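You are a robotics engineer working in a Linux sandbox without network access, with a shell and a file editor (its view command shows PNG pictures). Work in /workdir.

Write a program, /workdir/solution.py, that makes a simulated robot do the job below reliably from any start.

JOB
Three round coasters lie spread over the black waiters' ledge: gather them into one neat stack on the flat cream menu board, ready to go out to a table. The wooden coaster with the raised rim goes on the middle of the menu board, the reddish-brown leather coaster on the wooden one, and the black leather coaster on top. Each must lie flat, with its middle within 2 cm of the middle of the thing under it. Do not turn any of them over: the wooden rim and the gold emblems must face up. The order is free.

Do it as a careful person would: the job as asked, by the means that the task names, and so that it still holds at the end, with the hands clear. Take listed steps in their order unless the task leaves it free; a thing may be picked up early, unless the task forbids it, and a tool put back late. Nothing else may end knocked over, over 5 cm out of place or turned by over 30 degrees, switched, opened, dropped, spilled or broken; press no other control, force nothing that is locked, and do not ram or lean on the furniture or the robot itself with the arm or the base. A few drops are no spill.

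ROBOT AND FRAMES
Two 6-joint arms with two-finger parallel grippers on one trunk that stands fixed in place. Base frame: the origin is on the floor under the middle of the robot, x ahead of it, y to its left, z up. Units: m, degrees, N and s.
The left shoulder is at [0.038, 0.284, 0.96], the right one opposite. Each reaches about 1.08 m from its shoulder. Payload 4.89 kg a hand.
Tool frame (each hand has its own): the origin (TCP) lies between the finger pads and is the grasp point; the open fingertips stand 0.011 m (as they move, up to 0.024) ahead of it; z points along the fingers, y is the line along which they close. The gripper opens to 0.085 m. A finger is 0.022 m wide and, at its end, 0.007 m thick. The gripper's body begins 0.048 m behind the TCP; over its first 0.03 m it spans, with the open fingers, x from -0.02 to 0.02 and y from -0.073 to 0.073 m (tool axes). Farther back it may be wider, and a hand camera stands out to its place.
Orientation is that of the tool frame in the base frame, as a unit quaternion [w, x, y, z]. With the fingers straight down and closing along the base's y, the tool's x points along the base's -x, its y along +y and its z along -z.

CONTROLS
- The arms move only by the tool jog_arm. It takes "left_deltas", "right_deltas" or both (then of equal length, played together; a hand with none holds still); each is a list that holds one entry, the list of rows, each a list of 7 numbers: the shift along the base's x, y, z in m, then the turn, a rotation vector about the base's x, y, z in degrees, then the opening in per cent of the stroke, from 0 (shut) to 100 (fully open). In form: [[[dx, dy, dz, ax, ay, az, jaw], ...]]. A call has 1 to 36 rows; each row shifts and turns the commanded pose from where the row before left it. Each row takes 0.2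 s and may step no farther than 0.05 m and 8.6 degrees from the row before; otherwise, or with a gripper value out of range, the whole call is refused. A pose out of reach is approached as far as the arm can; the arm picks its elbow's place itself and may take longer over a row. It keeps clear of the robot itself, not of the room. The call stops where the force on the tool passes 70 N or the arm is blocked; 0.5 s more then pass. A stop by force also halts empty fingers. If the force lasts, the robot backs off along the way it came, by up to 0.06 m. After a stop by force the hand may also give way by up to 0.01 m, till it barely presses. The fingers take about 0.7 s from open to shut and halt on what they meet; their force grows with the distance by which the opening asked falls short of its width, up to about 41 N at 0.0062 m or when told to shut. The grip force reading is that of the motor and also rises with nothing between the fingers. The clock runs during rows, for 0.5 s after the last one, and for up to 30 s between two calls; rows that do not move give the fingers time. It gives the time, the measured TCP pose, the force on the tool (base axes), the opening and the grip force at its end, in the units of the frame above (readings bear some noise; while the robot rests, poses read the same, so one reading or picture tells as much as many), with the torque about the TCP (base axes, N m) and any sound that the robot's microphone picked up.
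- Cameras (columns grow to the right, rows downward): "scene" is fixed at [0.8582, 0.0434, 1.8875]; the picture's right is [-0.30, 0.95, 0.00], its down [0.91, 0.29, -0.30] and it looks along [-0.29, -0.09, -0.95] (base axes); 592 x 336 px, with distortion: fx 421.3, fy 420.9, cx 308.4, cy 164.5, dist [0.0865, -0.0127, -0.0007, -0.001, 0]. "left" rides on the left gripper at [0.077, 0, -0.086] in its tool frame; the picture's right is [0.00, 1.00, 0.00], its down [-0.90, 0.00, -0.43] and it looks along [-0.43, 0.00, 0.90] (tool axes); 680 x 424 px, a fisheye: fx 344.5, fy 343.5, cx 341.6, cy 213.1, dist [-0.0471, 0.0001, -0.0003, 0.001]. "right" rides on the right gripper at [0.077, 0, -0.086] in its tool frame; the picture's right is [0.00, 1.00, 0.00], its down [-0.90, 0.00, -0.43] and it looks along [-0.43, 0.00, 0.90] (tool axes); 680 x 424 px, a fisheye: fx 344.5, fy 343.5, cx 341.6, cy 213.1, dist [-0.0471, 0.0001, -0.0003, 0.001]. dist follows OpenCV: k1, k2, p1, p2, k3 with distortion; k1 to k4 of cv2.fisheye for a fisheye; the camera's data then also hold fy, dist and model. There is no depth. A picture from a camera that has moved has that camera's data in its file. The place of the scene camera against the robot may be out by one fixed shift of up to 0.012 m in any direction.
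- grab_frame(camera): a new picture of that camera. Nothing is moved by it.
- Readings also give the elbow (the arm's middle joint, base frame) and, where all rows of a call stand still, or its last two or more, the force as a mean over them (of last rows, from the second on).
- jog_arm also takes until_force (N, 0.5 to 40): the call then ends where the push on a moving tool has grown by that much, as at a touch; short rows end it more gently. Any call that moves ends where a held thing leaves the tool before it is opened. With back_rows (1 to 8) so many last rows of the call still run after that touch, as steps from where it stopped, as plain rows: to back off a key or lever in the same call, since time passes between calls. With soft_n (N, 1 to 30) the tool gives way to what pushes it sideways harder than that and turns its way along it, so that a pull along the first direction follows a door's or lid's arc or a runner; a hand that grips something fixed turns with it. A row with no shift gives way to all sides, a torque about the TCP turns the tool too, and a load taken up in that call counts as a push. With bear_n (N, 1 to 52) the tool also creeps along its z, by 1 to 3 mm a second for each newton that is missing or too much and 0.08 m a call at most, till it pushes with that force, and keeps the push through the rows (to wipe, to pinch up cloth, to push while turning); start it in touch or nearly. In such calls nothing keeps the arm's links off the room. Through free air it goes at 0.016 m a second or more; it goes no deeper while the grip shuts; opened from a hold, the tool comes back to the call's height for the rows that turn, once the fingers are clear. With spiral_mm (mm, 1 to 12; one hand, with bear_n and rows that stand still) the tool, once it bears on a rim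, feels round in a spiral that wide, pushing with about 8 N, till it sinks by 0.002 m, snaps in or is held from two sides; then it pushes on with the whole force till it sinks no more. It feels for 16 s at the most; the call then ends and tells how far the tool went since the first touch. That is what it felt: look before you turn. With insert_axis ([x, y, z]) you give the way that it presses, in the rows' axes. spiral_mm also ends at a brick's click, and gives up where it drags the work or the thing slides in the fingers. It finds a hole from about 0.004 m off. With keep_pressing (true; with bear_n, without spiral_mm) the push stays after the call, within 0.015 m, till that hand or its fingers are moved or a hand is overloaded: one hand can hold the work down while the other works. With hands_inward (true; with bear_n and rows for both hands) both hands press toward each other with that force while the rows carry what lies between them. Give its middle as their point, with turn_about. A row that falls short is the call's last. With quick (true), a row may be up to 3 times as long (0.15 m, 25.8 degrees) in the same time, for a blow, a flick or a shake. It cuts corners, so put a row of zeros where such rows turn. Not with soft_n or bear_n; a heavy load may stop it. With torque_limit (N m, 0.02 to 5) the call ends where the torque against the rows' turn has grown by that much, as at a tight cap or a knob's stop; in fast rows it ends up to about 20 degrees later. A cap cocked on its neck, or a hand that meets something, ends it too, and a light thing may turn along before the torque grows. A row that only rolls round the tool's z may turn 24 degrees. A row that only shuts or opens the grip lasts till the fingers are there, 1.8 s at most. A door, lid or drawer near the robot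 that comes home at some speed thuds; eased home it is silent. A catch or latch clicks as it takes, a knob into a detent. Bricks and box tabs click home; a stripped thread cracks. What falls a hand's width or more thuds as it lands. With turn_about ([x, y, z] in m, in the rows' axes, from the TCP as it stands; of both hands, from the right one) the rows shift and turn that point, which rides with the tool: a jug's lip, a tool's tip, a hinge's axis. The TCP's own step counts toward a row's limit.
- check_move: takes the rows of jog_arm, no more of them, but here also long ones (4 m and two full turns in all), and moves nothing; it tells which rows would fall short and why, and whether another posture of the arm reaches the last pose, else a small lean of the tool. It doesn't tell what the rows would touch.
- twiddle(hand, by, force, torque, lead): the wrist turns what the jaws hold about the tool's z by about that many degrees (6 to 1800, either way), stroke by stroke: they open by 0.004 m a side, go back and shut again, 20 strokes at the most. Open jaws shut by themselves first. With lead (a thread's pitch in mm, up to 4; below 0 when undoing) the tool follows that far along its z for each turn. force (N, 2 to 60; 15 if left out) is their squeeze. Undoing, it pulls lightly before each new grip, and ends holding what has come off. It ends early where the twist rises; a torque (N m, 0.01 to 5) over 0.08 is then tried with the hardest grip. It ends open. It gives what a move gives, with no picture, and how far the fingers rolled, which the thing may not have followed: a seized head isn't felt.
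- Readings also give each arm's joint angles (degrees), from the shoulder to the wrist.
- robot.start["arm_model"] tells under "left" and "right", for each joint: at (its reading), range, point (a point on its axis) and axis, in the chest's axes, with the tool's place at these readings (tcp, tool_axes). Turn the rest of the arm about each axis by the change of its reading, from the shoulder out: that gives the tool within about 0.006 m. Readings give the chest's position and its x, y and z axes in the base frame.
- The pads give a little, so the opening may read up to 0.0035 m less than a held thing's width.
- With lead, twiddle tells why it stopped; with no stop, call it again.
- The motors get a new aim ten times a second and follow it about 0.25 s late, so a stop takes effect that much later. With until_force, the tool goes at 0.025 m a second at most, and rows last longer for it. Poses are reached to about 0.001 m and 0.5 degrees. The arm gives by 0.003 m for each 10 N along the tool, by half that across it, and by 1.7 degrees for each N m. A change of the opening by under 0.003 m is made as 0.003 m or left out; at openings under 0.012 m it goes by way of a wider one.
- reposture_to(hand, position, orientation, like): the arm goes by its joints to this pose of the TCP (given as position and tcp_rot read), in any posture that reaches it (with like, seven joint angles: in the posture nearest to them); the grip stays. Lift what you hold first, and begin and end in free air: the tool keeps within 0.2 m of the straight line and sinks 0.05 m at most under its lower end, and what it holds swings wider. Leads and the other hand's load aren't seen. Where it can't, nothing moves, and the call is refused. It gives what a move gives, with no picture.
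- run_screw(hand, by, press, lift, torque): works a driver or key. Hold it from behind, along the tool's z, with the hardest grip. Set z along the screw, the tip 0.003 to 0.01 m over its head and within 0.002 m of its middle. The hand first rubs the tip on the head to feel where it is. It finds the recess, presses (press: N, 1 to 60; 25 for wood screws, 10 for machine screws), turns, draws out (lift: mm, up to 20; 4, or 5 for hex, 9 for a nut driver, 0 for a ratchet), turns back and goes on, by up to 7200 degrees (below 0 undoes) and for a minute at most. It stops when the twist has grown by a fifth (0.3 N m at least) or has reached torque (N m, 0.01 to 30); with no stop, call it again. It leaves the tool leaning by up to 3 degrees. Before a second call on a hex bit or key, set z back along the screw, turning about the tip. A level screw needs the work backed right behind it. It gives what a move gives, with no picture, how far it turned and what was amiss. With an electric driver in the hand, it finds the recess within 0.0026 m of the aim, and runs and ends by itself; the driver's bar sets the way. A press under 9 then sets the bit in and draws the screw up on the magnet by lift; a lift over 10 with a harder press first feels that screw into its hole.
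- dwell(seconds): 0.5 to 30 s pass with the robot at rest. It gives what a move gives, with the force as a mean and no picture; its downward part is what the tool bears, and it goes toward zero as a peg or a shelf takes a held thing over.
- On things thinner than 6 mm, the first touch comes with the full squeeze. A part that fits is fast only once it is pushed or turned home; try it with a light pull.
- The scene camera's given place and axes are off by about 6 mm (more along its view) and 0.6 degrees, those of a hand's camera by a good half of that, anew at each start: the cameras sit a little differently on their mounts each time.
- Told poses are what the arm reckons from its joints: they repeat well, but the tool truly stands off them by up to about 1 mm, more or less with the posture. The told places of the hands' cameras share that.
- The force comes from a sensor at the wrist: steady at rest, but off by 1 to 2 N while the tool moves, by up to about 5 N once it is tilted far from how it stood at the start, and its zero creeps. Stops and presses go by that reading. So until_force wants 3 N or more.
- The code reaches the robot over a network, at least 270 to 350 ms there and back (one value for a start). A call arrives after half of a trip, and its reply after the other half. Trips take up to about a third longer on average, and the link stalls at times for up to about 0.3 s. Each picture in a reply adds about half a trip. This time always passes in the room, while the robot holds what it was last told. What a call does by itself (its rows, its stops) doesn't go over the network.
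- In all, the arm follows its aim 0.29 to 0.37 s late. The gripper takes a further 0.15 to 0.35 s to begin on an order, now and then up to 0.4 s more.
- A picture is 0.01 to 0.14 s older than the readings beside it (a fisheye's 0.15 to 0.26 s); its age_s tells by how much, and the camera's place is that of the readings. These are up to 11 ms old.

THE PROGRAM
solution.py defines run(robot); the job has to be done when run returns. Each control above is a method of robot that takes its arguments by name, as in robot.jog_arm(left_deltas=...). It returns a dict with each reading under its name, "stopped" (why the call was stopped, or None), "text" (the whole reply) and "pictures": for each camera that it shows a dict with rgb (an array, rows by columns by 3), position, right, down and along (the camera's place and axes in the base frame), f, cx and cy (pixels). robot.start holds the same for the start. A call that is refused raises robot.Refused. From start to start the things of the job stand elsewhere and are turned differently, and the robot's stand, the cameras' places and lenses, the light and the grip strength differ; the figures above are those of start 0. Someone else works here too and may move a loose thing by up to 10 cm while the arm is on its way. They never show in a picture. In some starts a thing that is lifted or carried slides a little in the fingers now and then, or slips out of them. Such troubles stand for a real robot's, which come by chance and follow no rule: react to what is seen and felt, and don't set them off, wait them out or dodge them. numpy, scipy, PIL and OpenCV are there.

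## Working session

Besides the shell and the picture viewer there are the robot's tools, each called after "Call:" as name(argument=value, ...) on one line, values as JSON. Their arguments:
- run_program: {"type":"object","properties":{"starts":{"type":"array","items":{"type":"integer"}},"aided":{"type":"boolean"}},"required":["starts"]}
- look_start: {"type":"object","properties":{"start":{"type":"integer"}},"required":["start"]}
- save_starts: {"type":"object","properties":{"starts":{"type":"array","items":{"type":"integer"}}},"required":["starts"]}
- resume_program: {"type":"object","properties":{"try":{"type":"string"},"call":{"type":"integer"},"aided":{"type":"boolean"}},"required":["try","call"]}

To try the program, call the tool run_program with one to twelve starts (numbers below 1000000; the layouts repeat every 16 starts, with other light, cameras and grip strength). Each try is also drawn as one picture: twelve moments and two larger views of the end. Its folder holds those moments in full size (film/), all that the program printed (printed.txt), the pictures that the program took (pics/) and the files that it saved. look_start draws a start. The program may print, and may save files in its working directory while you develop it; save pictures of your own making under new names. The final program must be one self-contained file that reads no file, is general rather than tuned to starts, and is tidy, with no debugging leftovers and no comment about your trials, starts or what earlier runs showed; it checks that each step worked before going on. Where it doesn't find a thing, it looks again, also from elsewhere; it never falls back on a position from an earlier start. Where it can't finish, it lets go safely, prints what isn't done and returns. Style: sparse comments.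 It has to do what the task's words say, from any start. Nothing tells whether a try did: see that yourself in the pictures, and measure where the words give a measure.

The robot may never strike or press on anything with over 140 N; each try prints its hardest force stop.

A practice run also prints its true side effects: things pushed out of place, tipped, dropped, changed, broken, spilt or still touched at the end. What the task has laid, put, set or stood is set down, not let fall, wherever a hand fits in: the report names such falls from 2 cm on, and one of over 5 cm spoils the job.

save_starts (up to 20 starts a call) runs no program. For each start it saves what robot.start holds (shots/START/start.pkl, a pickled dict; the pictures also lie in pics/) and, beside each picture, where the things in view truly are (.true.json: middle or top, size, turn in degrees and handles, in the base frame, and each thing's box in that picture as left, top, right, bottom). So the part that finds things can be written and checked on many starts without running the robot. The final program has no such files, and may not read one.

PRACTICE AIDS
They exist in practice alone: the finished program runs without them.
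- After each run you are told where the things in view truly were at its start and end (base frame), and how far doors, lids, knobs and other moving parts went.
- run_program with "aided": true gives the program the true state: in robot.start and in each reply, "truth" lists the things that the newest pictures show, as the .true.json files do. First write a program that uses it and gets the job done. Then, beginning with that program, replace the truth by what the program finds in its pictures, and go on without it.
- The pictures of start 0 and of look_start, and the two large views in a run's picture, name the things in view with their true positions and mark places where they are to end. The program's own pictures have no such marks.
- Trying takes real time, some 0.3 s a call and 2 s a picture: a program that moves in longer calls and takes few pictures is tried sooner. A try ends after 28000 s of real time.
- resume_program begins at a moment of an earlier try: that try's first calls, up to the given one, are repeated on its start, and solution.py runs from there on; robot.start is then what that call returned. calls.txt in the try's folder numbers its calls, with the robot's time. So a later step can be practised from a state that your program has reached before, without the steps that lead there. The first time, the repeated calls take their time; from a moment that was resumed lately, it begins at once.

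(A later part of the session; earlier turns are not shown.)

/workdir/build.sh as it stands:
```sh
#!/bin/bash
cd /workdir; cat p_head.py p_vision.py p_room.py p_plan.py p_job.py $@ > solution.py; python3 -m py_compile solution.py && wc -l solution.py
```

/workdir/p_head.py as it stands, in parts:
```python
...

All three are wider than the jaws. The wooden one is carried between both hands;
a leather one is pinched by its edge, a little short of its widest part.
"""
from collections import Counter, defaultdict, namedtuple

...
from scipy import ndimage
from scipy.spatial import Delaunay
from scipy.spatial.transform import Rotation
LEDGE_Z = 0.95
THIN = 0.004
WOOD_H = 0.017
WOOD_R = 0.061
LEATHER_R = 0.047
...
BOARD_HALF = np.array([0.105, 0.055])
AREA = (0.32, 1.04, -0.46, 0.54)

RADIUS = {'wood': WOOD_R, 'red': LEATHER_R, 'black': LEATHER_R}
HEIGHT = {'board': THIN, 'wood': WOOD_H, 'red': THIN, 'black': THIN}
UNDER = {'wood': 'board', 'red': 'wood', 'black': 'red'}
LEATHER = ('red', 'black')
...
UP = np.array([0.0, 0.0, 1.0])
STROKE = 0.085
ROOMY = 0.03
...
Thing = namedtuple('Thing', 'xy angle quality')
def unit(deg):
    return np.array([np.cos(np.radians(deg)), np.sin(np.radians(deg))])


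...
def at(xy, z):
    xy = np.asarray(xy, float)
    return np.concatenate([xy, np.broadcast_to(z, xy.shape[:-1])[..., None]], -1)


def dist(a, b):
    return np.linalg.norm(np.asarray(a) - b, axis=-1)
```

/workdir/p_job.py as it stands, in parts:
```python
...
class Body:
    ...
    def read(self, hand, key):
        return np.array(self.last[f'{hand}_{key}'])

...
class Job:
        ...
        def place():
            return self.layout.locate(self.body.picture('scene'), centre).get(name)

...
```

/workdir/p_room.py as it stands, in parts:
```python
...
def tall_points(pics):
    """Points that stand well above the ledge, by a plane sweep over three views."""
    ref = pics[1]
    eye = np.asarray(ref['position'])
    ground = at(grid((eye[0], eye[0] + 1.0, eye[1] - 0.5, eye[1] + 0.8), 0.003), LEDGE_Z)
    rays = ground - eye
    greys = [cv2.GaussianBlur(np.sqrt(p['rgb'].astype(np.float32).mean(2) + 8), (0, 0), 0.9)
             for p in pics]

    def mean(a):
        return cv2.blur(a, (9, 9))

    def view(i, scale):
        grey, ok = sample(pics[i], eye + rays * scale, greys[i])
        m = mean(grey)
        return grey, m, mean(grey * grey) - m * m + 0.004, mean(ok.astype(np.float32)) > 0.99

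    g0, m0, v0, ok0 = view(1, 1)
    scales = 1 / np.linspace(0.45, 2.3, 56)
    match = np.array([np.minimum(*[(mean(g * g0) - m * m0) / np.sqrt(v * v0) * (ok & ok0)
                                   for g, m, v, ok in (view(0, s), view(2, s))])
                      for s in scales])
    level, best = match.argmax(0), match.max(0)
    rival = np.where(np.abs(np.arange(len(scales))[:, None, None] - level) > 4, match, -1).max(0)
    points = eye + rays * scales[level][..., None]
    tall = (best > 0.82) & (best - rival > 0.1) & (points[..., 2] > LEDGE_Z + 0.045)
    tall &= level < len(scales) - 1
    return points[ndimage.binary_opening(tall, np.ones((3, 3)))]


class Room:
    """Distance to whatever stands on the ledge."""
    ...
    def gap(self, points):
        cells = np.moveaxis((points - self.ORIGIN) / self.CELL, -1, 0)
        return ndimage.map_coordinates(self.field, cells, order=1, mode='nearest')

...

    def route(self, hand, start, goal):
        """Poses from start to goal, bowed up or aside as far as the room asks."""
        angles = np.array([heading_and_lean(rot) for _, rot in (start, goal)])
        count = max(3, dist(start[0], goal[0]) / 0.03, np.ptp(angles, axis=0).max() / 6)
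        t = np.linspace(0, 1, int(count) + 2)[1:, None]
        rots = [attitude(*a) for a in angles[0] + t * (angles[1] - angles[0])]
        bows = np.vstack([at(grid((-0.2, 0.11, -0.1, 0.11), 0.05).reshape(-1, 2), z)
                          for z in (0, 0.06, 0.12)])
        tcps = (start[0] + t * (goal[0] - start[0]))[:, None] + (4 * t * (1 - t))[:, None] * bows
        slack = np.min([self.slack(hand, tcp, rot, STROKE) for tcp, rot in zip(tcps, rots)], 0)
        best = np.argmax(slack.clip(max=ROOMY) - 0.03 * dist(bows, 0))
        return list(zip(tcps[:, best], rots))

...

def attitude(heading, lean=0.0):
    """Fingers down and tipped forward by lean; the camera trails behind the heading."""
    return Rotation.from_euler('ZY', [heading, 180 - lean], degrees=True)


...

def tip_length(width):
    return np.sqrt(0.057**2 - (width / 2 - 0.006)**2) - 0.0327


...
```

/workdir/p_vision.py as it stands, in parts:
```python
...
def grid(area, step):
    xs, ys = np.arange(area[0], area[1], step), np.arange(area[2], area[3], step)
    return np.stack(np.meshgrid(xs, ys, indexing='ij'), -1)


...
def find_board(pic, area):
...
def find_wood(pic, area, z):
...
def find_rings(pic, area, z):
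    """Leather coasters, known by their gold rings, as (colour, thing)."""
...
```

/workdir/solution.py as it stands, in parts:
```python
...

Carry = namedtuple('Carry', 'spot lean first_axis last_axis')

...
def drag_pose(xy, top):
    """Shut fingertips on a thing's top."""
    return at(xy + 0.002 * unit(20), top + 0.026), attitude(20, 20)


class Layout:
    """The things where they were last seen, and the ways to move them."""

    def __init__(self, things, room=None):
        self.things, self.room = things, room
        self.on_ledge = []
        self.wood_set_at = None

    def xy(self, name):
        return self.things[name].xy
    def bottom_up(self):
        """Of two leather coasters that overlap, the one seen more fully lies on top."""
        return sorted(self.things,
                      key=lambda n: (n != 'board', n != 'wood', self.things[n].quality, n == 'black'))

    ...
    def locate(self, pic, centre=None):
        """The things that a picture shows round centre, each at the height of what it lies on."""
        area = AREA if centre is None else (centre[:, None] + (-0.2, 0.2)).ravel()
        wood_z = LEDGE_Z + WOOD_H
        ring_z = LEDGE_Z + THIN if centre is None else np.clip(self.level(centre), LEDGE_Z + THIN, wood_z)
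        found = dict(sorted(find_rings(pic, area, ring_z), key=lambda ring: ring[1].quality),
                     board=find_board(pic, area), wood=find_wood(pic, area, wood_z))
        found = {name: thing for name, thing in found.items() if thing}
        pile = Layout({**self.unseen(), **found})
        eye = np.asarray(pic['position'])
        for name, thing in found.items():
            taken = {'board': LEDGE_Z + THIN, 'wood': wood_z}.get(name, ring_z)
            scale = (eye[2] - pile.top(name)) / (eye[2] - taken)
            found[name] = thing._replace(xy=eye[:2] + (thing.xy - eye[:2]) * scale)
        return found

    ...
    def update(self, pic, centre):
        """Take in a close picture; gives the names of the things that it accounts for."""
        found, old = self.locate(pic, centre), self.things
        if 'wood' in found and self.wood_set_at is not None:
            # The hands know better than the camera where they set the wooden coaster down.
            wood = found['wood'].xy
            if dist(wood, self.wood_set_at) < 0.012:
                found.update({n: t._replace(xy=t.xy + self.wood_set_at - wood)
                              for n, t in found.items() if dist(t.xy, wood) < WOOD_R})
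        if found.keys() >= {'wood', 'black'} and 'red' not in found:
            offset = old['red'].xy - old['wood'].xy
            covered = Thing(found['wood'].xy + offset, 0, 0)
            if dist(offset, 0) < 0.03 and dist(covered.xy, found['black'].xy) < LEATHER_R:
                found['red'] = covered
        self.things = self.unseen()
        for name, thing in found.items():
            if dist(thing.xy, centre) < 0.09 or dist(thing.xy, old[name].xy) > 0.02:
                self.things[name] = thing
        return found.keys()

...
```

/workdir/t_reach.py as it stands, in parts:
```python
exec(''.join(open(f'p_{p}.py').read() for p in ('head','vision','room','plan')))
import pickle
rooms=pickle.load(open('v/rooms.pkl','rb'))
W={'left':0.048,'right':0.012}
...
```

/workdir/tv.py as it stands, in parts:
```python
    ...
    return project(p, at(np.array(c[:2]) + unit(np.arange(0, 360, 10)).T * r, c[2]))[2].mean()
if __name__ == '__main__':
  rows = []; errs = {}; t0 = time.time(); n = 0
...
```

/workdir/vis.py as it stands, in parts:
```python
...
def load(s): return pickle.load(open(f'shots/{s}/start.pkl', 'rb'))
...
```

Call:
run_program(starts=[13,21,6,9], aided=true)

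```text
start 13: the program ran to its end; ended at 89 s after 53 calls; force stops 0; side effects: none; picture: runs/018_start13/film.png
truly, at the start (base frame, m): wooden coaster middle [0.882, -0.227, 0.958], turned 100.0 degrees; menu board middle [0.655, 0.007, 0.952], turned -101.0 degrees; coaster middle [0.509, 0.127, 0.952], turned 118.0 degrees; coaster middle [0.745, 0.2, 0.952], turned -14.0 degrees
truly, at the end (base frame, m): wooden coaster middle [0.882, -0.227, 0.958], turned 100.0 degrees; menu board middle [0.655, 0.007, 0.952], turned -101.0 degrees; coaster middle [0.534, 0.145, 0.952], turned 118.0 degrees; coaster middle [0.681, 0.165, 0.952], turned -12.0 degrees; steel straw middle [0.951, 0.045, 1.051], turned -42.0 degrees; steel straw middle [0.963, 0.061, 1.059], turned -46.0 degrees; steel straw middle [0.956, -0.018, 1.035], turned -50.0 degrees; steel straw middle [0.944, -0.038, 1.047], turned -18.0 degrees; straw box middle [0.984, -0.023, 1.012], turned -45.0 degrees; steel straw middle [1.021, -0.024, 1.038], turned -11.0 degrees; steel straw middle [1.019, -0.035, 1.036], turned -37.0 degrees; steel straw middle [1.013, -0.071, 1.039], turned -9.0 degrees; steel straw middle [0.997, -0.094, 1.047], turned -140.0 degrees; steel straw middle [1.007, -0.105, 1.06], turned -41.0 degrees; steel straw middle [1.055, -0.057, 1.059], turned -45.0 degrees
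z 0.9802 F [-1.2 -0.7  6. ] asked 0.040 went 0.040 err 0.001
z 0.9801 F [0.4 1.1 3.9] asked 0.020 went 0.020 err 0.001
z 0.9803 F [-2.3 -0.9  9.3] asked 0.010 went 0.011 err 0.001
z 0.9765 F [ 2.6 -0.2  5.6] asked 0.040 went 0.080 err 0.053
z 0.9802 F [-1.2  0.2  4.2] asked 0.020 went 0.019 err 0.001
z 0.9803 F [ 1.9 -0.6  8.6] asked 0.010 went 0.010 err 0.001

start 21: the program ran to its end; ended at 91 s after 53 calls; force stops 0; side effects: none; picture: runs/018_start21/film.png
truly, at the start (base frame, m): wooden coaster middle [0.811, -0.121, 0.958], turned -106.0 degrees; menu board middle [0.668, 0.039, 0.952], turned 45.0 degrees; coaster middle [0.747, 0.177, 0.952], turned -26.0 degrees; coaster middle [0.78, 0.322, 0.952], turned -128.0 degrees
truly, at the end (base frame, m): wooden coaster middle [0.811, -0.121, 0.958], turned -106.0 degrees; menu board middle [0.668, 0.039, 0.952], turned 45.0 degrees; coaster middle [0.718, 0.188, 0.952], turned -26.0 degrees; coaster middle [0.756, 0.305, 0.952], turned -128.0 degrees; steel straw middle [0.973, 0.122, 1.059], turned -46.0 degrees; steel straw middle [0.961, 0.106, 1.051], turned -42.0 degrees; steel straw middle [0.966, 0.043, 1.035], turned -50.0 degrees; steel straw middle [0.954, 0.023, 1.047], turned -18.0 degrees; straw box middle [0.993, 0.037, 1.012], turned -45.0 degrees; sake bottle middle [0.955, 0.601, 1.062], turned -45.0 degrees; steel straw middle [1.031, 0.037, 1.038], turned -11.0 degrees; steel straw middle [1.028, 0.026, 1.036], turned -37.0 degrees; steel straw middle [1.023, -0.01, 1.039], turned -9.0 degrees; steel straw middle [1.007, -0.033, 1.047], turned -140.0 degrees; napkin jar middle [1.142, 0.117, 0.997], turned -45.0 degrees; steel straw middle [1.065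, 0.004, 1.059], turned -45.0 degrees
z 0.9804 F [ 1.1 -0.2  3. ] asked 0.040 went 0.040 err 0.000
z 0.9804 F [-1.7  1.4  3.6] asked 0.020 went 0.020 err 0.001
z 0.9804 F [ 1.9 -0.6  7.6] asked 0.010 went 0.011 err 0.001
z 0.9804 F [1.  1.  4.3] asked 0.040 went 0.040 err 0.001
z 0.9805 F [-1.5 -0.9  2.9] asked 0.020 went 0.020 err 0.000
z 0.9804 F [1.5 0.9 6.8] asked 0.010 went 0.009 err 0.001

start 6: the program ran to its end; ended at 88 s after 53 calls; force stops 0; side effects: none; picture: runs/018_start6/film.png
truly, at the start (base frame, m): wooden coaster middle [0.848, -0.149, 0.958], turned -17.0 degrees; menu board middle [0.727, 0.034, 0.952], turned 75.0 degrees; coaster middle [0.558, 0.132, 0.952], turned -171.0 degrees; coaster middle [0.8, 0.194, 0.952], turned -44.0 degrees
truly, at the end (base frame, m): wooden coaster middle [0.848, -0.149, 0.958], turned -17.0 degrees; menu board middle [0.727, 0.034, 0.952], turned 75.0 degrees; coaster middle [0.577, 0.154, 0.952], turned -171.0 degrees; coaster middle [0.77, 0.199, 0.952], turned -44.0 degrees; steel straw middle [0.995, 0.072, 1.051], turned -42.0 degrees; steel straw middle [1.007, 0.088, 1.059], turned -46.0 degrees; steel straw middle [1.0, 0.009, 1.035], turned -50.0 degrees; steel straw middle [0.988, -0.011, 1.047], turned -18.0 degrees; straw box middle [1.027, 0.004, 1.012], turned -45.0 degrees; steel straw middle [1.065, 0.003, 1.038], turned -11.0 degrees; steel straw middle [1.062, -0.008, 1.036], turned -37.0 degrees; steel straw middle [1.057, -0.044, 1.039], turned -9.0 degrees; steel straw middle [1.041, -0.067, 1.047], turned -140.0 degrees; steel straw middle [1.051, -0.078, 1.06], turned -41.0 degrees; steel straw middle [1.099, -0.03, 1.059], turned -45.0 degrees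; napkin bundle middle [1.177, 0.087, 1.02], turned -5.0 degrees
z 0.9800 F [-0.9 -1.4  3.8] asked 0.040 went 0.040 err 0.001
z 0.9800 F [0.9 0.7 4.4] asked 0.020 went 0.021 err 0.002
z 0.9801 F [-1.2 -2.6  8.6] asked 0.010 went 0.009 err 0.001
z 0.9801 F [ 1.7 -0.8  3.3] asked 0.040 went 0.040 err 0.001
z 0.9803 F [-1.3  0.5  3.6] asked 0.020 went 0.019 err 0.001
z 0.9800 F [ 2.2 -1.7  6.9] asked 0.010 went 0.010 err 0.000

start 9: the program ran to its end; ended at 85 s after 53 calls; force stops 0; side effects: none; picture: runs/018_start9/film.png
truly, at the start (base frame, m): wooden coaster middle [0.846, -0.204, 0.958], turned -35.0 degrees; menu board middle [0.7, 0.081, 0.952], turned -31.0 degrees; coaster middle [0.482, 0.132, 0.952], turned 163.0 degrees; coaster middle [0.658, 0.348, 0.952], turned -47.0 degrees
truly, at the end (base frame, m): wooden coaster middle [0.846, -0.204, 0.958], turned -35.0 degrees; menu board middle [0.7, 0.081, 0.952], turned -31.0 degrees; coaster middle [0.508, 0.146, 0.952], turned 163.0 degrees; coaster middle [0.652, 0.318, 0.952], turned -47.0 degrees; sake bottle middle [0.955, 0.53, 1.062], turned -45.0 degrees; steel straw middle [0.965, 0.06, 1.059], turned -46.0 degrees; steel straw middle [0.953, 0.044, 1.051], turned -42.0 degrees
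z 0.9806 F [-3.3 -0.9  4.7] asked 0.040 went 0.040 err 0.000
z 0.9808 F [-0.2  1.   2.9] asked 0.020 went 0.021 err 0.001
z 0.9806 F [-3.6 -1.7  9.3] asked 0.010 went 0.010 err 0.000
z 0.9806 F [-0.5  0.1  4.4] asked 0.040 went 0.040 err 0.001
z 0.9807 F [-1.3 -1.3  3.1] asked 0.020 went 0.020 err 0.001
z 0.9810 F [-0.2  3.1  8.9] asked 0.010 went 0.010 err 0.001
```

```bash
cd /workdir && mkdir -p old && cp p_*.py old/ && python3 - <<'E'
s=open('p_head.py').read()
s=s.replace('''All three are wider than the jaws. The wooden one is carried between both hands;
a leather one is pinched by its edge, a little short of its widest part.
''','''All three are wider than the jaws, so each is carried between the two hands. One that
lies out of their reach, or too near something else, is first drawn clear with a fingertip.
''')
s=s.replace("from scipy.spatial import Delaunay","from scipy.spatial import ConvexHull")
s=s.replace("from collections import Counter, defaultdict, namedtuple","from collections import Counter, namedtuple")
s=s.replace("RADIUS = {'wood': WOOD_R,","RADIUS = {'board': BOARD_HALF[1], 'wood': WOOD_R,")
open('p_head.py','w').write(s)

s=open('p_room.py').read()
s=s.replace('''    def route(self, hand, start, goal):
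        """Poses from start to goal, bowed up or aside as far as the room asks."""''','''    def route(self, hand, start, goal, other):
        """Poses from start to goal, bowed up or aside as far as the room and the other hand ask."""''')
s=s.replace('''        slack = np.min([self.slack(hand, tcp, rot, STROKE) for tcp, rot in zip(tcps, rots)], 0)
''','''        slack = np.min([(self.slack(hand, tcp, rot, STROKE), hand_gap((tcp, rot), other))
                        for tcp, rot in zip(tcps, rots)], (0, 1))
''')
s=s.replace('''def attitude(heading''','''def hand_gap(one, other):
    spine = np.outer((0.02, 0.09, 0.16, 0.24), -UP)
    a, b = (tcp[..., None, :] + rot.apply(spine) for tcp, rot in (one, other))
    return dist(a[..., None, :], b).min((-1, -2)) - 0.12


def attitude(heading''')
s=s[:s.index('def tip_length')]
open('p_room.py','w').write(s)
E
cat > p_plan.py <<'E'
# ---------------------------------------------------------------- planning

Grip = namedtuple('Grip', 'jaws leans axes squeeze')
Drag = namedtuple('Drag', 'spot hand heading')
Carry = namedtuple('Carry', 'lean first_axis last_axis')

GRIP = {'wood': Grip({'left': 0.024, 'right': 0.066}, (15, 24), np.arange(-150, -25, 10), 11),
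        **dict.fromkeys(LEATHER, Grip({'left': 0.018, 'right': 0.044}, (1,), np.arange(-140, -35, 10), 7))}
# The right hand pushes a coaster this far, which seats it between its two fingers.
SEATING = 0.016
STAND_OFF = {'left': SEATING + 0.008, 'right': 0.011}
# Circles, along the grip's axis, that cover a leather coaster and the fingers beside it.
FOOTPRINT = ((-0.076, 0.026), (-SEATING, LEATHER_R), (0, LEATHER_R), (0.058, 0.036))
DRAG_STYLES = (('right', 20), ('left', -20), ('right', -20), ('left', 20))


def fork(name, hand, xy, axis, lean, base, back=0.0):
    """The hands face each other along axis, each with the edges of both fingers on the coaster's wall."""
    heading = axis if hand == 'left' else axis + 180
    width = GRIP[name].jaws[hand]
    s, c = np.sin(np.radians(lean)), np.cos(np.radians(lean))
    tip = np.sqrt(0.057**2 - (width / 2 - 0.006)**2) - 0.0327
    edge_z = base + (0.012 if name == 'wood' else 0.022 * s)
    behind = np.sqrt(RADIUS[name]**2 - width**2 / 4) + 0.011 * c + tip * s + back
    return at(xy - behind * unit(heading), edge_z - 0.011 * s + tip * c), attitude(heading, lean)


def fingertip(xy, top, heading):
    """Shut fingertips on a thing's top."""
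    return at(xy + 0.002 * unit(heading), top + 0.0263), attitude(heading, 20)


class Layout:
    """The things where they were last seen, and the ways to move them."""

    def __init__(self, things, room=None):
        self.things, self.room = things, room
        self.ledge = None
        self.wood_set_at = None

    def xy(self, name):
        return self.things[name].xy

    def put(self, name, xy):
        self.things[name] = self.things[name]._replace(xy=xy)

    def bottom_up(self):
        """Of two leather coasters that overlap, the one seen more fully lies on top."""
        return sorted(self.things,
                      key=lambda n: (n != 'board', n != 'wood', self.things[n].quality, n == 'black'))

    def outside(self, name, xy):
        thing = self.things[name]
        if name != 'board':
            return dist(xy, thing.xy) - RADIUS[name]
        local = (xy - thing.xy) @ np.c_[unit(thing.angle), unit(thing.angle + 90)]
        over = np.abs(local) - BOARD_HALF
        return dist(over.clip(0), 0) + over.max(-1).clip(max=0)

    def base(self, name, within=0.0):
        """Height of whatever is under a thing's middle, or within some distance of it."""
        order = self.bottom_up()
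        under = [n for n in order[:order.index(name)] if self.outside(n, self.xy(name)) < within]
        return max([LEDGE_Z, *map(self.top, under)])

    def top(self, name):
        return self.base(name) + HEIGHT[name]

    def others(self, name):
        """All things but one and what rides on it."""
        riders = LEATHER if name == 'wood' else ()
        return [n for n in self.things
                if n != name and not (n in riders and dist(self.xy(n), self.xy(name)) < 0.025)]

    def locate(self, pic, centre=None):
        """The things that a picture shows round centre, each at the height of what it lies on."""
        area = AREA if centre is None else (centre[:, None] + (-0.2, 0.2)).ravel()
        wood_z = LEDGE_Z + WOOD_H
        on_wood = centre is not None and self.outside('wood', centre) < 0
        ring_z = wood_z if on_wood else LEDGE_Z + THIN
        found = dict(sorted(find_rings(pic, area, ring_z), key=lambda ring: ring[1].quality),
                     board=find_board(pic, area), wood=find_wood(pic, area, wood_z))
        found = {name: thing for name, thing in found.items() if thing}
        pile = Layout({**self.unseen(), **found})
        eye = np.asarray(pic['position'])
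        for name, thing in found.items():
            taken = {'board': LEDGE_Z + THIN, 'wood': wood_z}.get(name, ring_z)
            scale = (eye[2] - pile.top(name)) / (eye[2] - taken)
            found[name] = thing._replace(xy=eye[:2] + (thing.xy - eye[:2]) * scale)
        return found

    def unseen(self):
        return {name: thing._replace(quality=0) for name, thing in self.things.items()}

    def update(self, pic, centre):
        """Take in a close picture; gives the names of the things that it accounts for."""
        found, old = self.locate(pic, centre), self.things
        if 'wood' in found and self.wood_set_at is not None:
            # The hands know better than the camera where they set the wooden coaster down.
            wood = found['wood'].xy
            if dist(wood, self.wood_set_at) < 0.008:
                found.update({n: t._replace(xy=t.xy + self.wood_set_at - wood)
                              for n, t in found.items() if dist(t.xy, wood) < WOOD_R})
        if found.keys() >= {'wood', 'black'} and 'red' not in found:
            offset = old['red'].xy - old['wood'].xy
            covered = Thing(found['wood'].xy + offset, 0, 0)
            if dist(offset, 0) < 0.03 and dist(covered.xy, found['black'].xy) < LEATHER_R:
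                found['red'] = covered
        self.things = self.unseen()
        for name, thing in found.items():
            if dist(thing.xy, centre) < 0.09 or dist(thing.xy, old[name].xy) > 0.02:
                self.things[name] = thing
        return found.keys()

    def mark_ledge(self):
        """Whatever lies between the things is surely ledge."""
        rim = unit(np.arange(0, 360, 20)).T
        board = self.things['board']
        corners = grid((-1, 2, -1, 2), 2).reshape(-1, 2) * BOARD_HALF
        points = [board.xy + corners @ np.array([unit(board.angle), unit(board.angle + 90)]),
                  *(self.xy(name) + RADIUS[name] * rim for name in UNDER)]
        self.ledge = ConvexHull(np.vstack(points)).equations

    def on_ledge(self, xy):
        return -(at(xy, 1) @ self.ledge.T).max(-1)

    def free_radius(self, name, xy, floor=LEDGE_Z):
        """Distance to anything else that rises above floor."""
        gaps = [np.where(self.top(n) > floor + 0.001, self.outside(n, xy), 1) for n in self.others(name)]
        return np.min([*gaps, self.room.gap(at(xy, LEDGE_Z + 0.02))], 0)

    def free_spots(self, name, margin):
        spots = grid(AREA, 0.012).reshape(-1, 2)
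        return spots[(self.on_ledge(spots) > 0.04) & (self.free_radius(name, spots) > RADIUS[name] + margin)]

    def in_the_way(self, name):
        """A leather coaster that has come to lie on this one or on its place."""
        places = np.array([self.xy(name), self.xy(UNDER[name])])
        for other in self.bottom_up()[::-1]:
            if other in LEATHER and other in self.others(name) and other != UNDER[name]:
                raised = self.base(other, LEATHER_R - 0.005) > LEDGE_Z
                if raised and self.outside(other, places).min() < RADIUS[name]:
                    return other
        return None

    def skim(self, name, way):
        """Heights for a carried coaster, just above whatever it passes."""
        return 0.008 + np.max([np.where(self.outside(n, way) < RADIUS[name] + 0.045, self.top(n), LEDGE_Z)
                               for n in self.others(name)], 0)

    def grip_slack(self, name, xy, axis, lean):
        return np.min([self.room.gap(at(xy, LEDGE_Z + 0.02)) - RADIUS[name],
                       *(self.room.slack(h, *fork(name, h, xy, axis, lean, LEDGE_Z + 0.008, back), width)
                         for h in HANDS for back, width in ((0, 0), (STAND_OFF[h], STROKE)))], 0)

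    def best_slack(self, name, xy):
        grip = GRIP[name]
        return np.max([self.grip_slack(name, xy, a, lean) for a in grip.axes for lean in grip.leans], 0)

    def drags(self, name, spots):
        """For each spot, the best way to draw a thing there and that way's slack."""
        way = np.linspace(self.xy(name), spots, 12)
        slack = np.array([self.room.slack(hand, *fingertip(way, self.top(name), heading), 0.012).min(0)
                          for hand, heading in DRAG_STYLES]).clip(max=ROOMY)
        free = self.free_radius(name, way)
        blocked = free.min(0) < min(free[0, 0], RADIUS[name] + 0.006) - 0.003
        return ([Drag(spot, *DRAG_STYLES[i]) for spot, i in zip(spots, slack.argmax(0))],
                np.where(blocked, -1, slack.max(0)))

    def footing(self, name, spots, axis):
        """Cost of bringing the fingers down beside a coaster; the first spot is where it lies."""
        if name == 'wood':
            return 0.3 * (WOOD_R + 0.02 - self.free_radius(name, spots)).clip(0) * (np.arange(len(spots)) > 0)
        floor = np.r_[self.base(name), np.full(len(spots) - 1, LEDGE_Z)]
        free = np.min([self.free_radius(name, spots + u * unit(axis), floor) - r for u, r in FOOTPRINT], 0)
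        ledge = np.min([self.on_ledge(spots + u * unit(axis)) for u, _ in FOOTPRINT], 0)
        return (free < 0.004) + 0.8 * (0.02 - free).clip(0) + 0.5 * (0.012 - ledge).clip(0)

    def plan(self, name, goal, drag_cost, failed=()):
        """The next step toward goal: a Drag, a Carry, or None where there is no room."""
        start, grip = self.xy(name), GRIP[name]
        spots = np.vstack([start, self.free_spots(name, 0.004)])
        spots = spots[dist(spots, start) < 0.3]
        drags, drag_slack = self.drags(name, spots)
        drag_slack[0] = ROOMY
        far = dist(spots, start)
        effort = 0.05 * far + (far > 0) * (drag_cost + 0.05 * (self.base(name) > LEDGE_Z))
        footing = np.array([self.footing(name, spots, axis) for axis in grip.axes])
        for spot, axis in failed:
            footing += 0.008 * np.outer(np.abs(grip.axes - axis) < 25, dist(spots, spot) < 0.025)

        way = np.linspace(spots, goal, 9)
        ends = grid((0, len(grip.axes)) * 2, 1).reshape(-1, 2)
        turning = np.linspace(ends[:, 0], ends[:, 1], len(way)).round().astype(int)
        twist = np.abs(grip.axes[ends] + 85).sum(1) + 4 * np.ptp(grip.axes[ends], axis=1)
        cost = effort + footing[ends[:, 0]] + 4e-5 * twist[:, None]
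        best, step = -0.5, None
        for rank, lean in enumerate(grip.leans):
            table = np.array([self.grip_slack(name, way, axis, lean) for axis in grip.axes])
            slack = np.minimum(table[turning, np.arange(len(way))[:, None]].min(0), drag_slack)
            score = np.where(slack > 0.002, slack - cost - 0.016 * rank, -1)
            e, s = np.unravel_index(score.argmax(), score.shape)
            if score[e, s] > best:
                best, step = score[e, s], drags[s] if s else Carry(lean, *grip.axes[ends[e]])
        return step

    def spare_spot(self, name):
        """A free place for a coaster that is in the way, or None."""
        spots = self.free_spots(name, 0.015)
        if len(spots) == 0:
            return None
        score = self.best_slack(name, spots).clip(max=ROOMY) + self.free_radius(name, spots).clip(max=0.1)
        return spots[np.argmax(score - 0.05 * dist(spots, self.xy(name)))]

    def board_shift(self):
        """A short Drag that brings the board to where both hands can work on it, if it needs one."""
        board = self.xy('board')
        spots = board + grid((-0.036, 0.037) * 2, 0.012).reshape(-1, 2)
        spots = spots[np.argsort(dist(spots, board))][:29]
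        slack = np.minimum(self.best_slack('wood', spots), self.best_slack('red', spots))
        drags, drag_slack = self.drags('board', spots)
        score = slack.clip(max=0.02) - 0.05 * dist(spots, board) - (drag_slack < 0.002)
        return drags[score.argmax()] if slack[0] < 0.006 and score.argmax() else None


E
cat > tp.py <<'E'
exec(''.join(open(f'p_{p}.py').read() for p in ('head','vision','room','plan')))
import pickle,time,sys
rooms=pickle.load(open('v/rooms.pkl','rb'))
def lay(s):
    P,t=rooms[s]; L=Layout({}, Room(P))
    for n,x in zip(('wood','board','red','black'),t): L.things[n]=Thing(np.array(x['centre'][:2]),x['yaw']+90,1)
    L.mark_ledge()
    return L
def sim(L, verbose=True):
    out=[]; ok=True
    d=L.board_shift()
    if d: out.append(f'BOARD{(d.spot-L.xy("board")).round(3)}'); L.put('board', d.spot)
    for n in UNDER:
        for c in (0.006,0.02,0.04):
            p=L.plan(n, L.xy(UNDER[n]), c)
            if not isinstance(p, Drag): break
            out.append(f'{n[0]}>{p.hand[0]}{p.heading} {dist(p.spot,L.xy(n)):.2f}'); L.put(n,p.spot+rng.normal(0,0.003,2))
        if not isinstance(p, Carry): out.append(n+' NONE'); ok=False
        else:
            led=min(L.on_ledge(L.xy(n)+u*unit(p.first_axis)) for u,_ in FOOTPRINT)
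            out.append(f'{n[0]}{tuple(map(int,p))}'+(f'L{led*1000:.0f}' if n!='wood' else ''))
        L.put(n, L.xy(UNDER[n])); L.things[n]=L.things[n]._replace(quality=1+(n=='black'))
    return ok, ' '.join(out)
rng=np.random.default_rng(0)
if __name__=='__main__':
  for s in range(16):
    t0=time.time(); print(s, sim(lay(s))[1], f'{time.time()-t0:.1f}s')
E
python3 tp.py
```

```text
0 w(15, -60, -60) r(1, -110, -110)L1 b>r20 0.05 b(1, -90, -90)L14 0.5s
1 w>r20 0.09 w(15, -80, -80) r>r20 0.03 r(1, -80, -80)L6 b>r20 0.05 b(1, -90, -90)L15 0.5s
2 w>r20 0.07 w(15, -80, -80) r>r20 0.15 r(1, -130, -130)L17 b>r20 0.05 b(1, -80, -80)L16 0.6s
3 w>r20 0.02 w(15, -60, -60) r>r20 0.05 r(1, -100, -100)L13 b>r20 0.05 b(1, -90, -90)L18 0.5s
4 w>r20 0.11 w(15, -70, -100) r>r20 0.06 r(1, -100, -100)L11 b>r20 0.06 b(1, -110, -100)L13 0.6s
5 w(15, -80, -80) r(1, -130, -130)L40 b>l-20 0.13 b(1, -100, -100)L14 0.4s
6 w(15, -70, -70) r(1, -120, -120)L-9 b>l-20 0.05 b(1, -140, -140)L14 0.3s
7 w>r20 0.08 w(15, -90, -110) r(1, -110, -110)L-1 b>l-20 0.07 b(1, -110, -110)L23 0.8s
8 w>r20 0.11 w(15, -70, -80) r(1, -100, -100)L3 b>l-20 0.10 b(1, -90, -90)L24 0.6s
9 w>r20 0.03 w(15, -70, -70) r(1, -90, -90)L-1 b>l-20 0.08 b(1, -90, -90)L12 0.6s
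10 w>r20 0.02 w(15, -50, -50) r>r20 0.05 r(1, -80, -80)L19 b>r20 0.03 b(1, -80, -80)L4 0.4s
11 w>r20 0.02 w(15, -50, -50) r(1, -130, -130)L-10 b>r20 0.04 b(1, -50, -50)L22 0.3s
12 w>r20 0.09 w(15, -80, -80) r(1, -90, -90)L26 b>l-20 0.10 b(1, -90, -90)L17 0.5s
13 w>r20 0.07 w(15, -60, -60) r(1, -120, -120)L-5 b>r20 0.04 b(1, -100, -100)L9 0.5s
14 w>r20 0.11 w(15, -70, -70) r(1, -130, -130)L26 b>l-20 0.15 b(1, -90, -90)L23 0.6s
15 w(15, -70, -70) r(1, -110, -110)L-4 b>l-20 0.17 b(1, -140, -140)L32 0.4s
```

```bash
cd /workdir && python3 - <<'E'
s=open('p_plan.py').read()
s=s.replace("0.5 * (0.012 - ledge).clip(0)","0.8 * (0.022 - ledge).clip(0)")
s=s.replace("np.arange(-140, -35, 10), 7","np.arange(-130, -45, 10), 7")
open('p_plan.py','w').write(s)
E
python3 tp.py; cat > tp3.py <<'E'
from tp import *
import multiprocessing as mp
def one(a):
    s,k=a; rng=np.random.default_rng(s*1000+k)
    L=lay(s); T=dict(L.things); n=('wood','board','red','black')[k%4]
    for _ in range(100):
        L.things[n]=T[n]._replace(xy=T[n].xy+unit(rng.uniform(0,360))*rng.uniform(0.05,0.1))
        p=L.xy(n)
        rim=p+unit(np.arange(0,360,20)).T*RADIUS[n] if n!='board' else p+grid((-1,1.1,-1,1.1),0.25).reshape(-1,2)*BOARD_HALF@np.array([unit(T[n].angle),unit(T[n].angle+90)])
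        e1=min((T[m].xy@unit(45)) for m in T); e2=min((T[m].xy@unit(-45)) for m in T)
        if L.free_radius(n,rim).min()>0.0 and p@unit(45)>e1-0.02 and p@unit(-45)>e2-0.02: break
    else: return s,n,p,True,''
    return s,n,p.round(2),*sim(L)
if __name__=='__main__':
    with mp.Pool() as P: R=P.map(one,[(s,k) for s in range(16) for k in range(40)])
    print(len(R), 'fail', sum(not r[3] for r in R), 'board shifts', sum('BOARD' in r[4] for r in R), 'lean24', sum('(24' in r[4] for r in R))
    for r in R:
        if not r[3] or 'BOARD' in r[4]: print(r)
E
nproc; time python3 tp3.py
```

```text
0 w(15, -60, -60) r>r20 0.03 r(1, -120, -120)L23 b>r20 0.06 b(1, -90, -90)L29 0.5s
1 w>r20 0.09 w(15, -80, -80) r>r20 0.06 r(1, -70, -80)L25 b>r20 0.06 b(1, -90, -90)L27 0.5s
2 w>r20 0.07 w(15, -80, -80) r>r20 0.14 r(1, -130, -130)L19 b>r20 0.07 b(1, -80, -80)L23 0.5s
3 w>r20 0.02 w(15, -60, -60) r>r20 0.05 r(1, -120, -120)L22 b>r20 0.05 b(1, -80, -80)L17 0.5s
4 w>r20 0.11 w(15, -70, -100) r>r20 0.08 r(1, -100, -100)L30 b>r20 0.09 b(1, -110, -100)L28 0.5s
5 w(15, -80, -80) r(1, -130, -130)L40 b>l-20 0.13 b(1, -120, -120)L49 0.3s
6 w(15, -70, -70) r(1, -120, -120)L-9 b>l-20 0.05 b(1, -130, -130)L-5 0.3s
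7 w>r20 0.08 w(15, -90, -110) r>r20 0.04 r(1, -110, -110)L29 b>l-20 0.07 b(1, -110, -110)L23 0.9s
8 w>r20 0.11 w(15, -70, -80) r>r20 0.04 r(1, -100, -100)L28 b>l-20 0.10 b(1, -90, -90)L27 0.6s
9 w>r20 0.03 w(15, -70, -70) r>r20 0.03 r(1, -90, -90)L24 b>l-20 0.09 b(1, -90, -90)L36 0.6s
10 w>r20 0.02 w(15, -60, -60) r>r20 0.06 r(1, -70, -70)L21 b>r20 0.06 b(1, -70, -70)L25 0.4s
11 w>r20 0.02 w(15, -50, -50) r>r20 0.01 r(1, -130, -130)L-3 b>r20 0.04 b(1, -50, -50)L21 0.3s
12 w>r20 0.09 w(15, -70, -80) r(1, -90, -90)L26 b>l-20 0.11 b(1, -90, -90)L25 0.5s
13 w>r20 0.07 w(15, -60, -60) r(1, -120, -120)L-5 b>r20 0.05 b(1, -130, -130)L28 0.5s
14 w>r20 0.11 w(15, -70, -70) r(1, -130, -130)L26 b>l-20 0.14 b(1, -100, -100)L29 0.6s
15 w(15, -70, -70) r>r20 0.04 r(1, -120, -120)L22 b>l-20 0.17 b(1, -130, -130)L15 0.4s
2
640 fail 30 board shifts 10 lean24 4
(1, 'board', array([0.88, 0.09]), True, 'BOARD[-0.036  0.   ] w>r20 0.11 w(15, -90, -100) r>r20 0.06 r(1, -70, -120)L23 b>r20 0.06 b(1, -130, -130)L27')
(1, 'board', array([0.86, 0.06]), True, 'BOARD[-0.024 -0.012] w>r20 0.11 w(15, -90, -100) r>r20 0.06 r(1, -60, -110)L29 b>r20 0.05 b(1, -110, -110)L15')
(1, 'board', array([0.86, 0.07]), True, 'BOARD[-0.024 -0.024] w>r20 0.11 w(15, -90, -100) r>r20 0.06 r(1, -70, -110)L22 b>r20 0.05 b(1, -110, -110)L24')
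(1, 'board', array([0.85, 0.06]), True, 'BOARD[-0.012 -0.012] w>r20 0.11 w(15, -80, -100) r>r20 0.06 r(1, -70, -110)L21 b>r20 0.05 b(1, -110, -110)L25')
(1, 'black', array([0.65, 0.12]), False, 'w>r20 0.09 w(15, -80, -80) red NONE b>r20 0.02 b(1, -90, -90)L26')
(1, 'black', array([0.65, 0.12]), False, 'w>r20 0.09 w(15, -80, -80) red NONE b>r20 0.02 b(1, -90, -90)L34')
(2, 'board', array([ 0.66, -0.02]), False, 'w>r20 0.07 w(15, -80, -80) red NONE b>r20 0.07 b(1, -80, -80)L26')
(3, 'board', array([0.59, 0.03]), False, 'w>r20 0.02 w(15, -60, -60) red NONE b>r20 0.05 b(1, -80, -80)L19')
(4, 'board', array([0.9 , 0.06]), False, 'BOARD[-0.036  0.   ] wood NONE red NONE black NONE')
(4, 'board', array([0.9 , 0.05]), False, 'BOARD[-0.036  0.   ] wood NONE red NONE black NONE')
(4, 'board', array([0.88, 0.01]), True, 'BOARD[-0.036  0.   ] w>r20 0.09 w(15, -70, -100) r>r20 0.08 r(1, -100, -100)L26 b>r20 0.08 b(1, -100, -100)L25')
(4, 'board', array([0.91, 0.03]), False, 'BOARD[-0.036  0.   ] wood NONE red NONE black NONE')
(5, 'board', array([0.72, 0.04]), False, 'w(15, -80, -80) red NONE b>l-20 0.11 b(1, -130, -130)L31')
(5, 'board', array([0.71, 0.07]), False, 'w(15, -80, -80) red NONE black NONE')
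(5, 'board', array([0.65, 0.1 ]), False, 'w(15, -80, -80) red NONE black NONE')
(6, 'board', array([0.82, 0.06]), False, 'w(15, -70, -90) r>r20 0.06 r(1, -130, -120)L23 black NONE')
(6, 'board', array([0.74, 0.09]), False, 'w(15, -70, -70) r(1, -120, -120)L-9 black NONE')
(6, 'board', array([0.75, 0.09]), False, 'w(15, -70, -70) r>r20 0.04 r(1, -90, -90)L4 black NONE')
(6, 'board', array([0.82, 0.08]), False, 'w(15, -70, -90) r>r20 0.06 r(1, -120, -120)L25 black NONE')
(7, 'board', array([0.82, 0.16]), True, 'BOARD[-0.024 -0.024] w>r20 0.11 w(15, -90, -110) r>r20 0.04 r(1, -130, -130)L26 b>l-20 0.06 b(1, -130, -130)L20')
(8, 'board', array([ 0.77, -0.01]), True, 'BOARD[-0.024  0.   ] w>r20 0.08 w(15, -70, -80) r>r20 0.04 r(1, -100, -100)L26 b>l-20 0.12 b(1, -100, -100)L27')
(10, 'black', array([0.65, 0.2 ]), False, 'w>r20 0.02 w(15, -60, -60) red NONE b(1, -60, -60)L15')
(10, 'board', array([0.65, 0.09]), False, 'w>r20 0.06 w(15, -60, -60) r(1, -130, -130)L-25 b>r20 0.12 b>r20 0.01 b>r20 0.00 black NONE')
(11, 'black', array([0.56, 0.18]), False, 'w>r20 0.02 w(15, -50, -50) red NONE b>r20 0.12 b(1, -50, -50)L17')
(13, 'board', array([0.73, 0.07]), False, 'w>r20 0.11 w(15, -80, -80) r>r20 0.05 r(1, -90, -90)L21 black NONE')
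(13, 'board', array([0.7 , 0.08]), False, 'w>r20 0.07 w(15, -60, -60) r>r20 0.04 r(1, -90, -90)L10 black NONE')
(13, 'board', array([0.72, 0.06]), False, 'w>r20 0.08 w(15, -70, -70) r>r20 0.05 r(1, -80, -80)L23 black NONE')
(13, 'red', array([0.56, 0.17]), False, 'w>r20 0.07 w(15, -60, -60) r>r20 0.05 r>r20 0.01 r>r20 0.00 red NONE b>r20 0.05 b(1, -130, -130)L24')
(14, 'board', array([ 0.76, -0.09]), False, 'wood NONE r(1, -120, -110)L34 b>l-20 0.14 b(1, -100, -100)L23')
(14, 'board', array([ 0.78, -0.03]), False, 'wood NONE r>r20 0.09 r(1, -110, -110)L47 b>l-20 0.14 b(1, -100, -100)L27')
(14, 'board', array([ 0.77, -0.06]), False, 'wood NONE r>r20 0.08 r(1, -100, -100)L44 b>l-20 0.14 b(1, -100, -100)L28')
(14, 'board', array([ 0.79, -0.03]), False, 'wood NONE r>r20 0.08 r(1, -100, -100)L40 b>l-20 0.14 b(1, -100, -100)L26')
(15, 'wood', array([ 0.82, -0.02]), False, 'w>r20 0.03 w(15, -90, -90) r>r20 0.04 r(1, -130, -130)L23 b>l-20 0.17 b>r20 0.01 b>r20 0.00 black NONE')
(15, 'board', array([0.74, 0.12]), False, 'w(15, -70, -80) r>r20 0.04 r(1, -110, -110)L18 black NONE')
(15, 'wood', array([ 0.88, -0.1 ]), False, 'w>r20 0.06 w(15, -70, -70) r>r20 0.04 r(1, -130, -130)L31 b>l-20 0.17 b>r20 0.00 b>r20 0.13 black NONE')
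(15, 'board', array([0.72, 0.09]), False, 'w(15, -70, -70) r>r20 0.04 r(1, -120, -120)L26 black NONE')
(15, 'red', array([0.6 , 0.14]), False, 'w(15, -70, -70) r(1, -120, -120)L21 b>l-20 0.17 b>r20 0.00 b>r20 0.11 black NONE')
real	2m42.483s
user	5m6.380s
sys	0m2.910s
```

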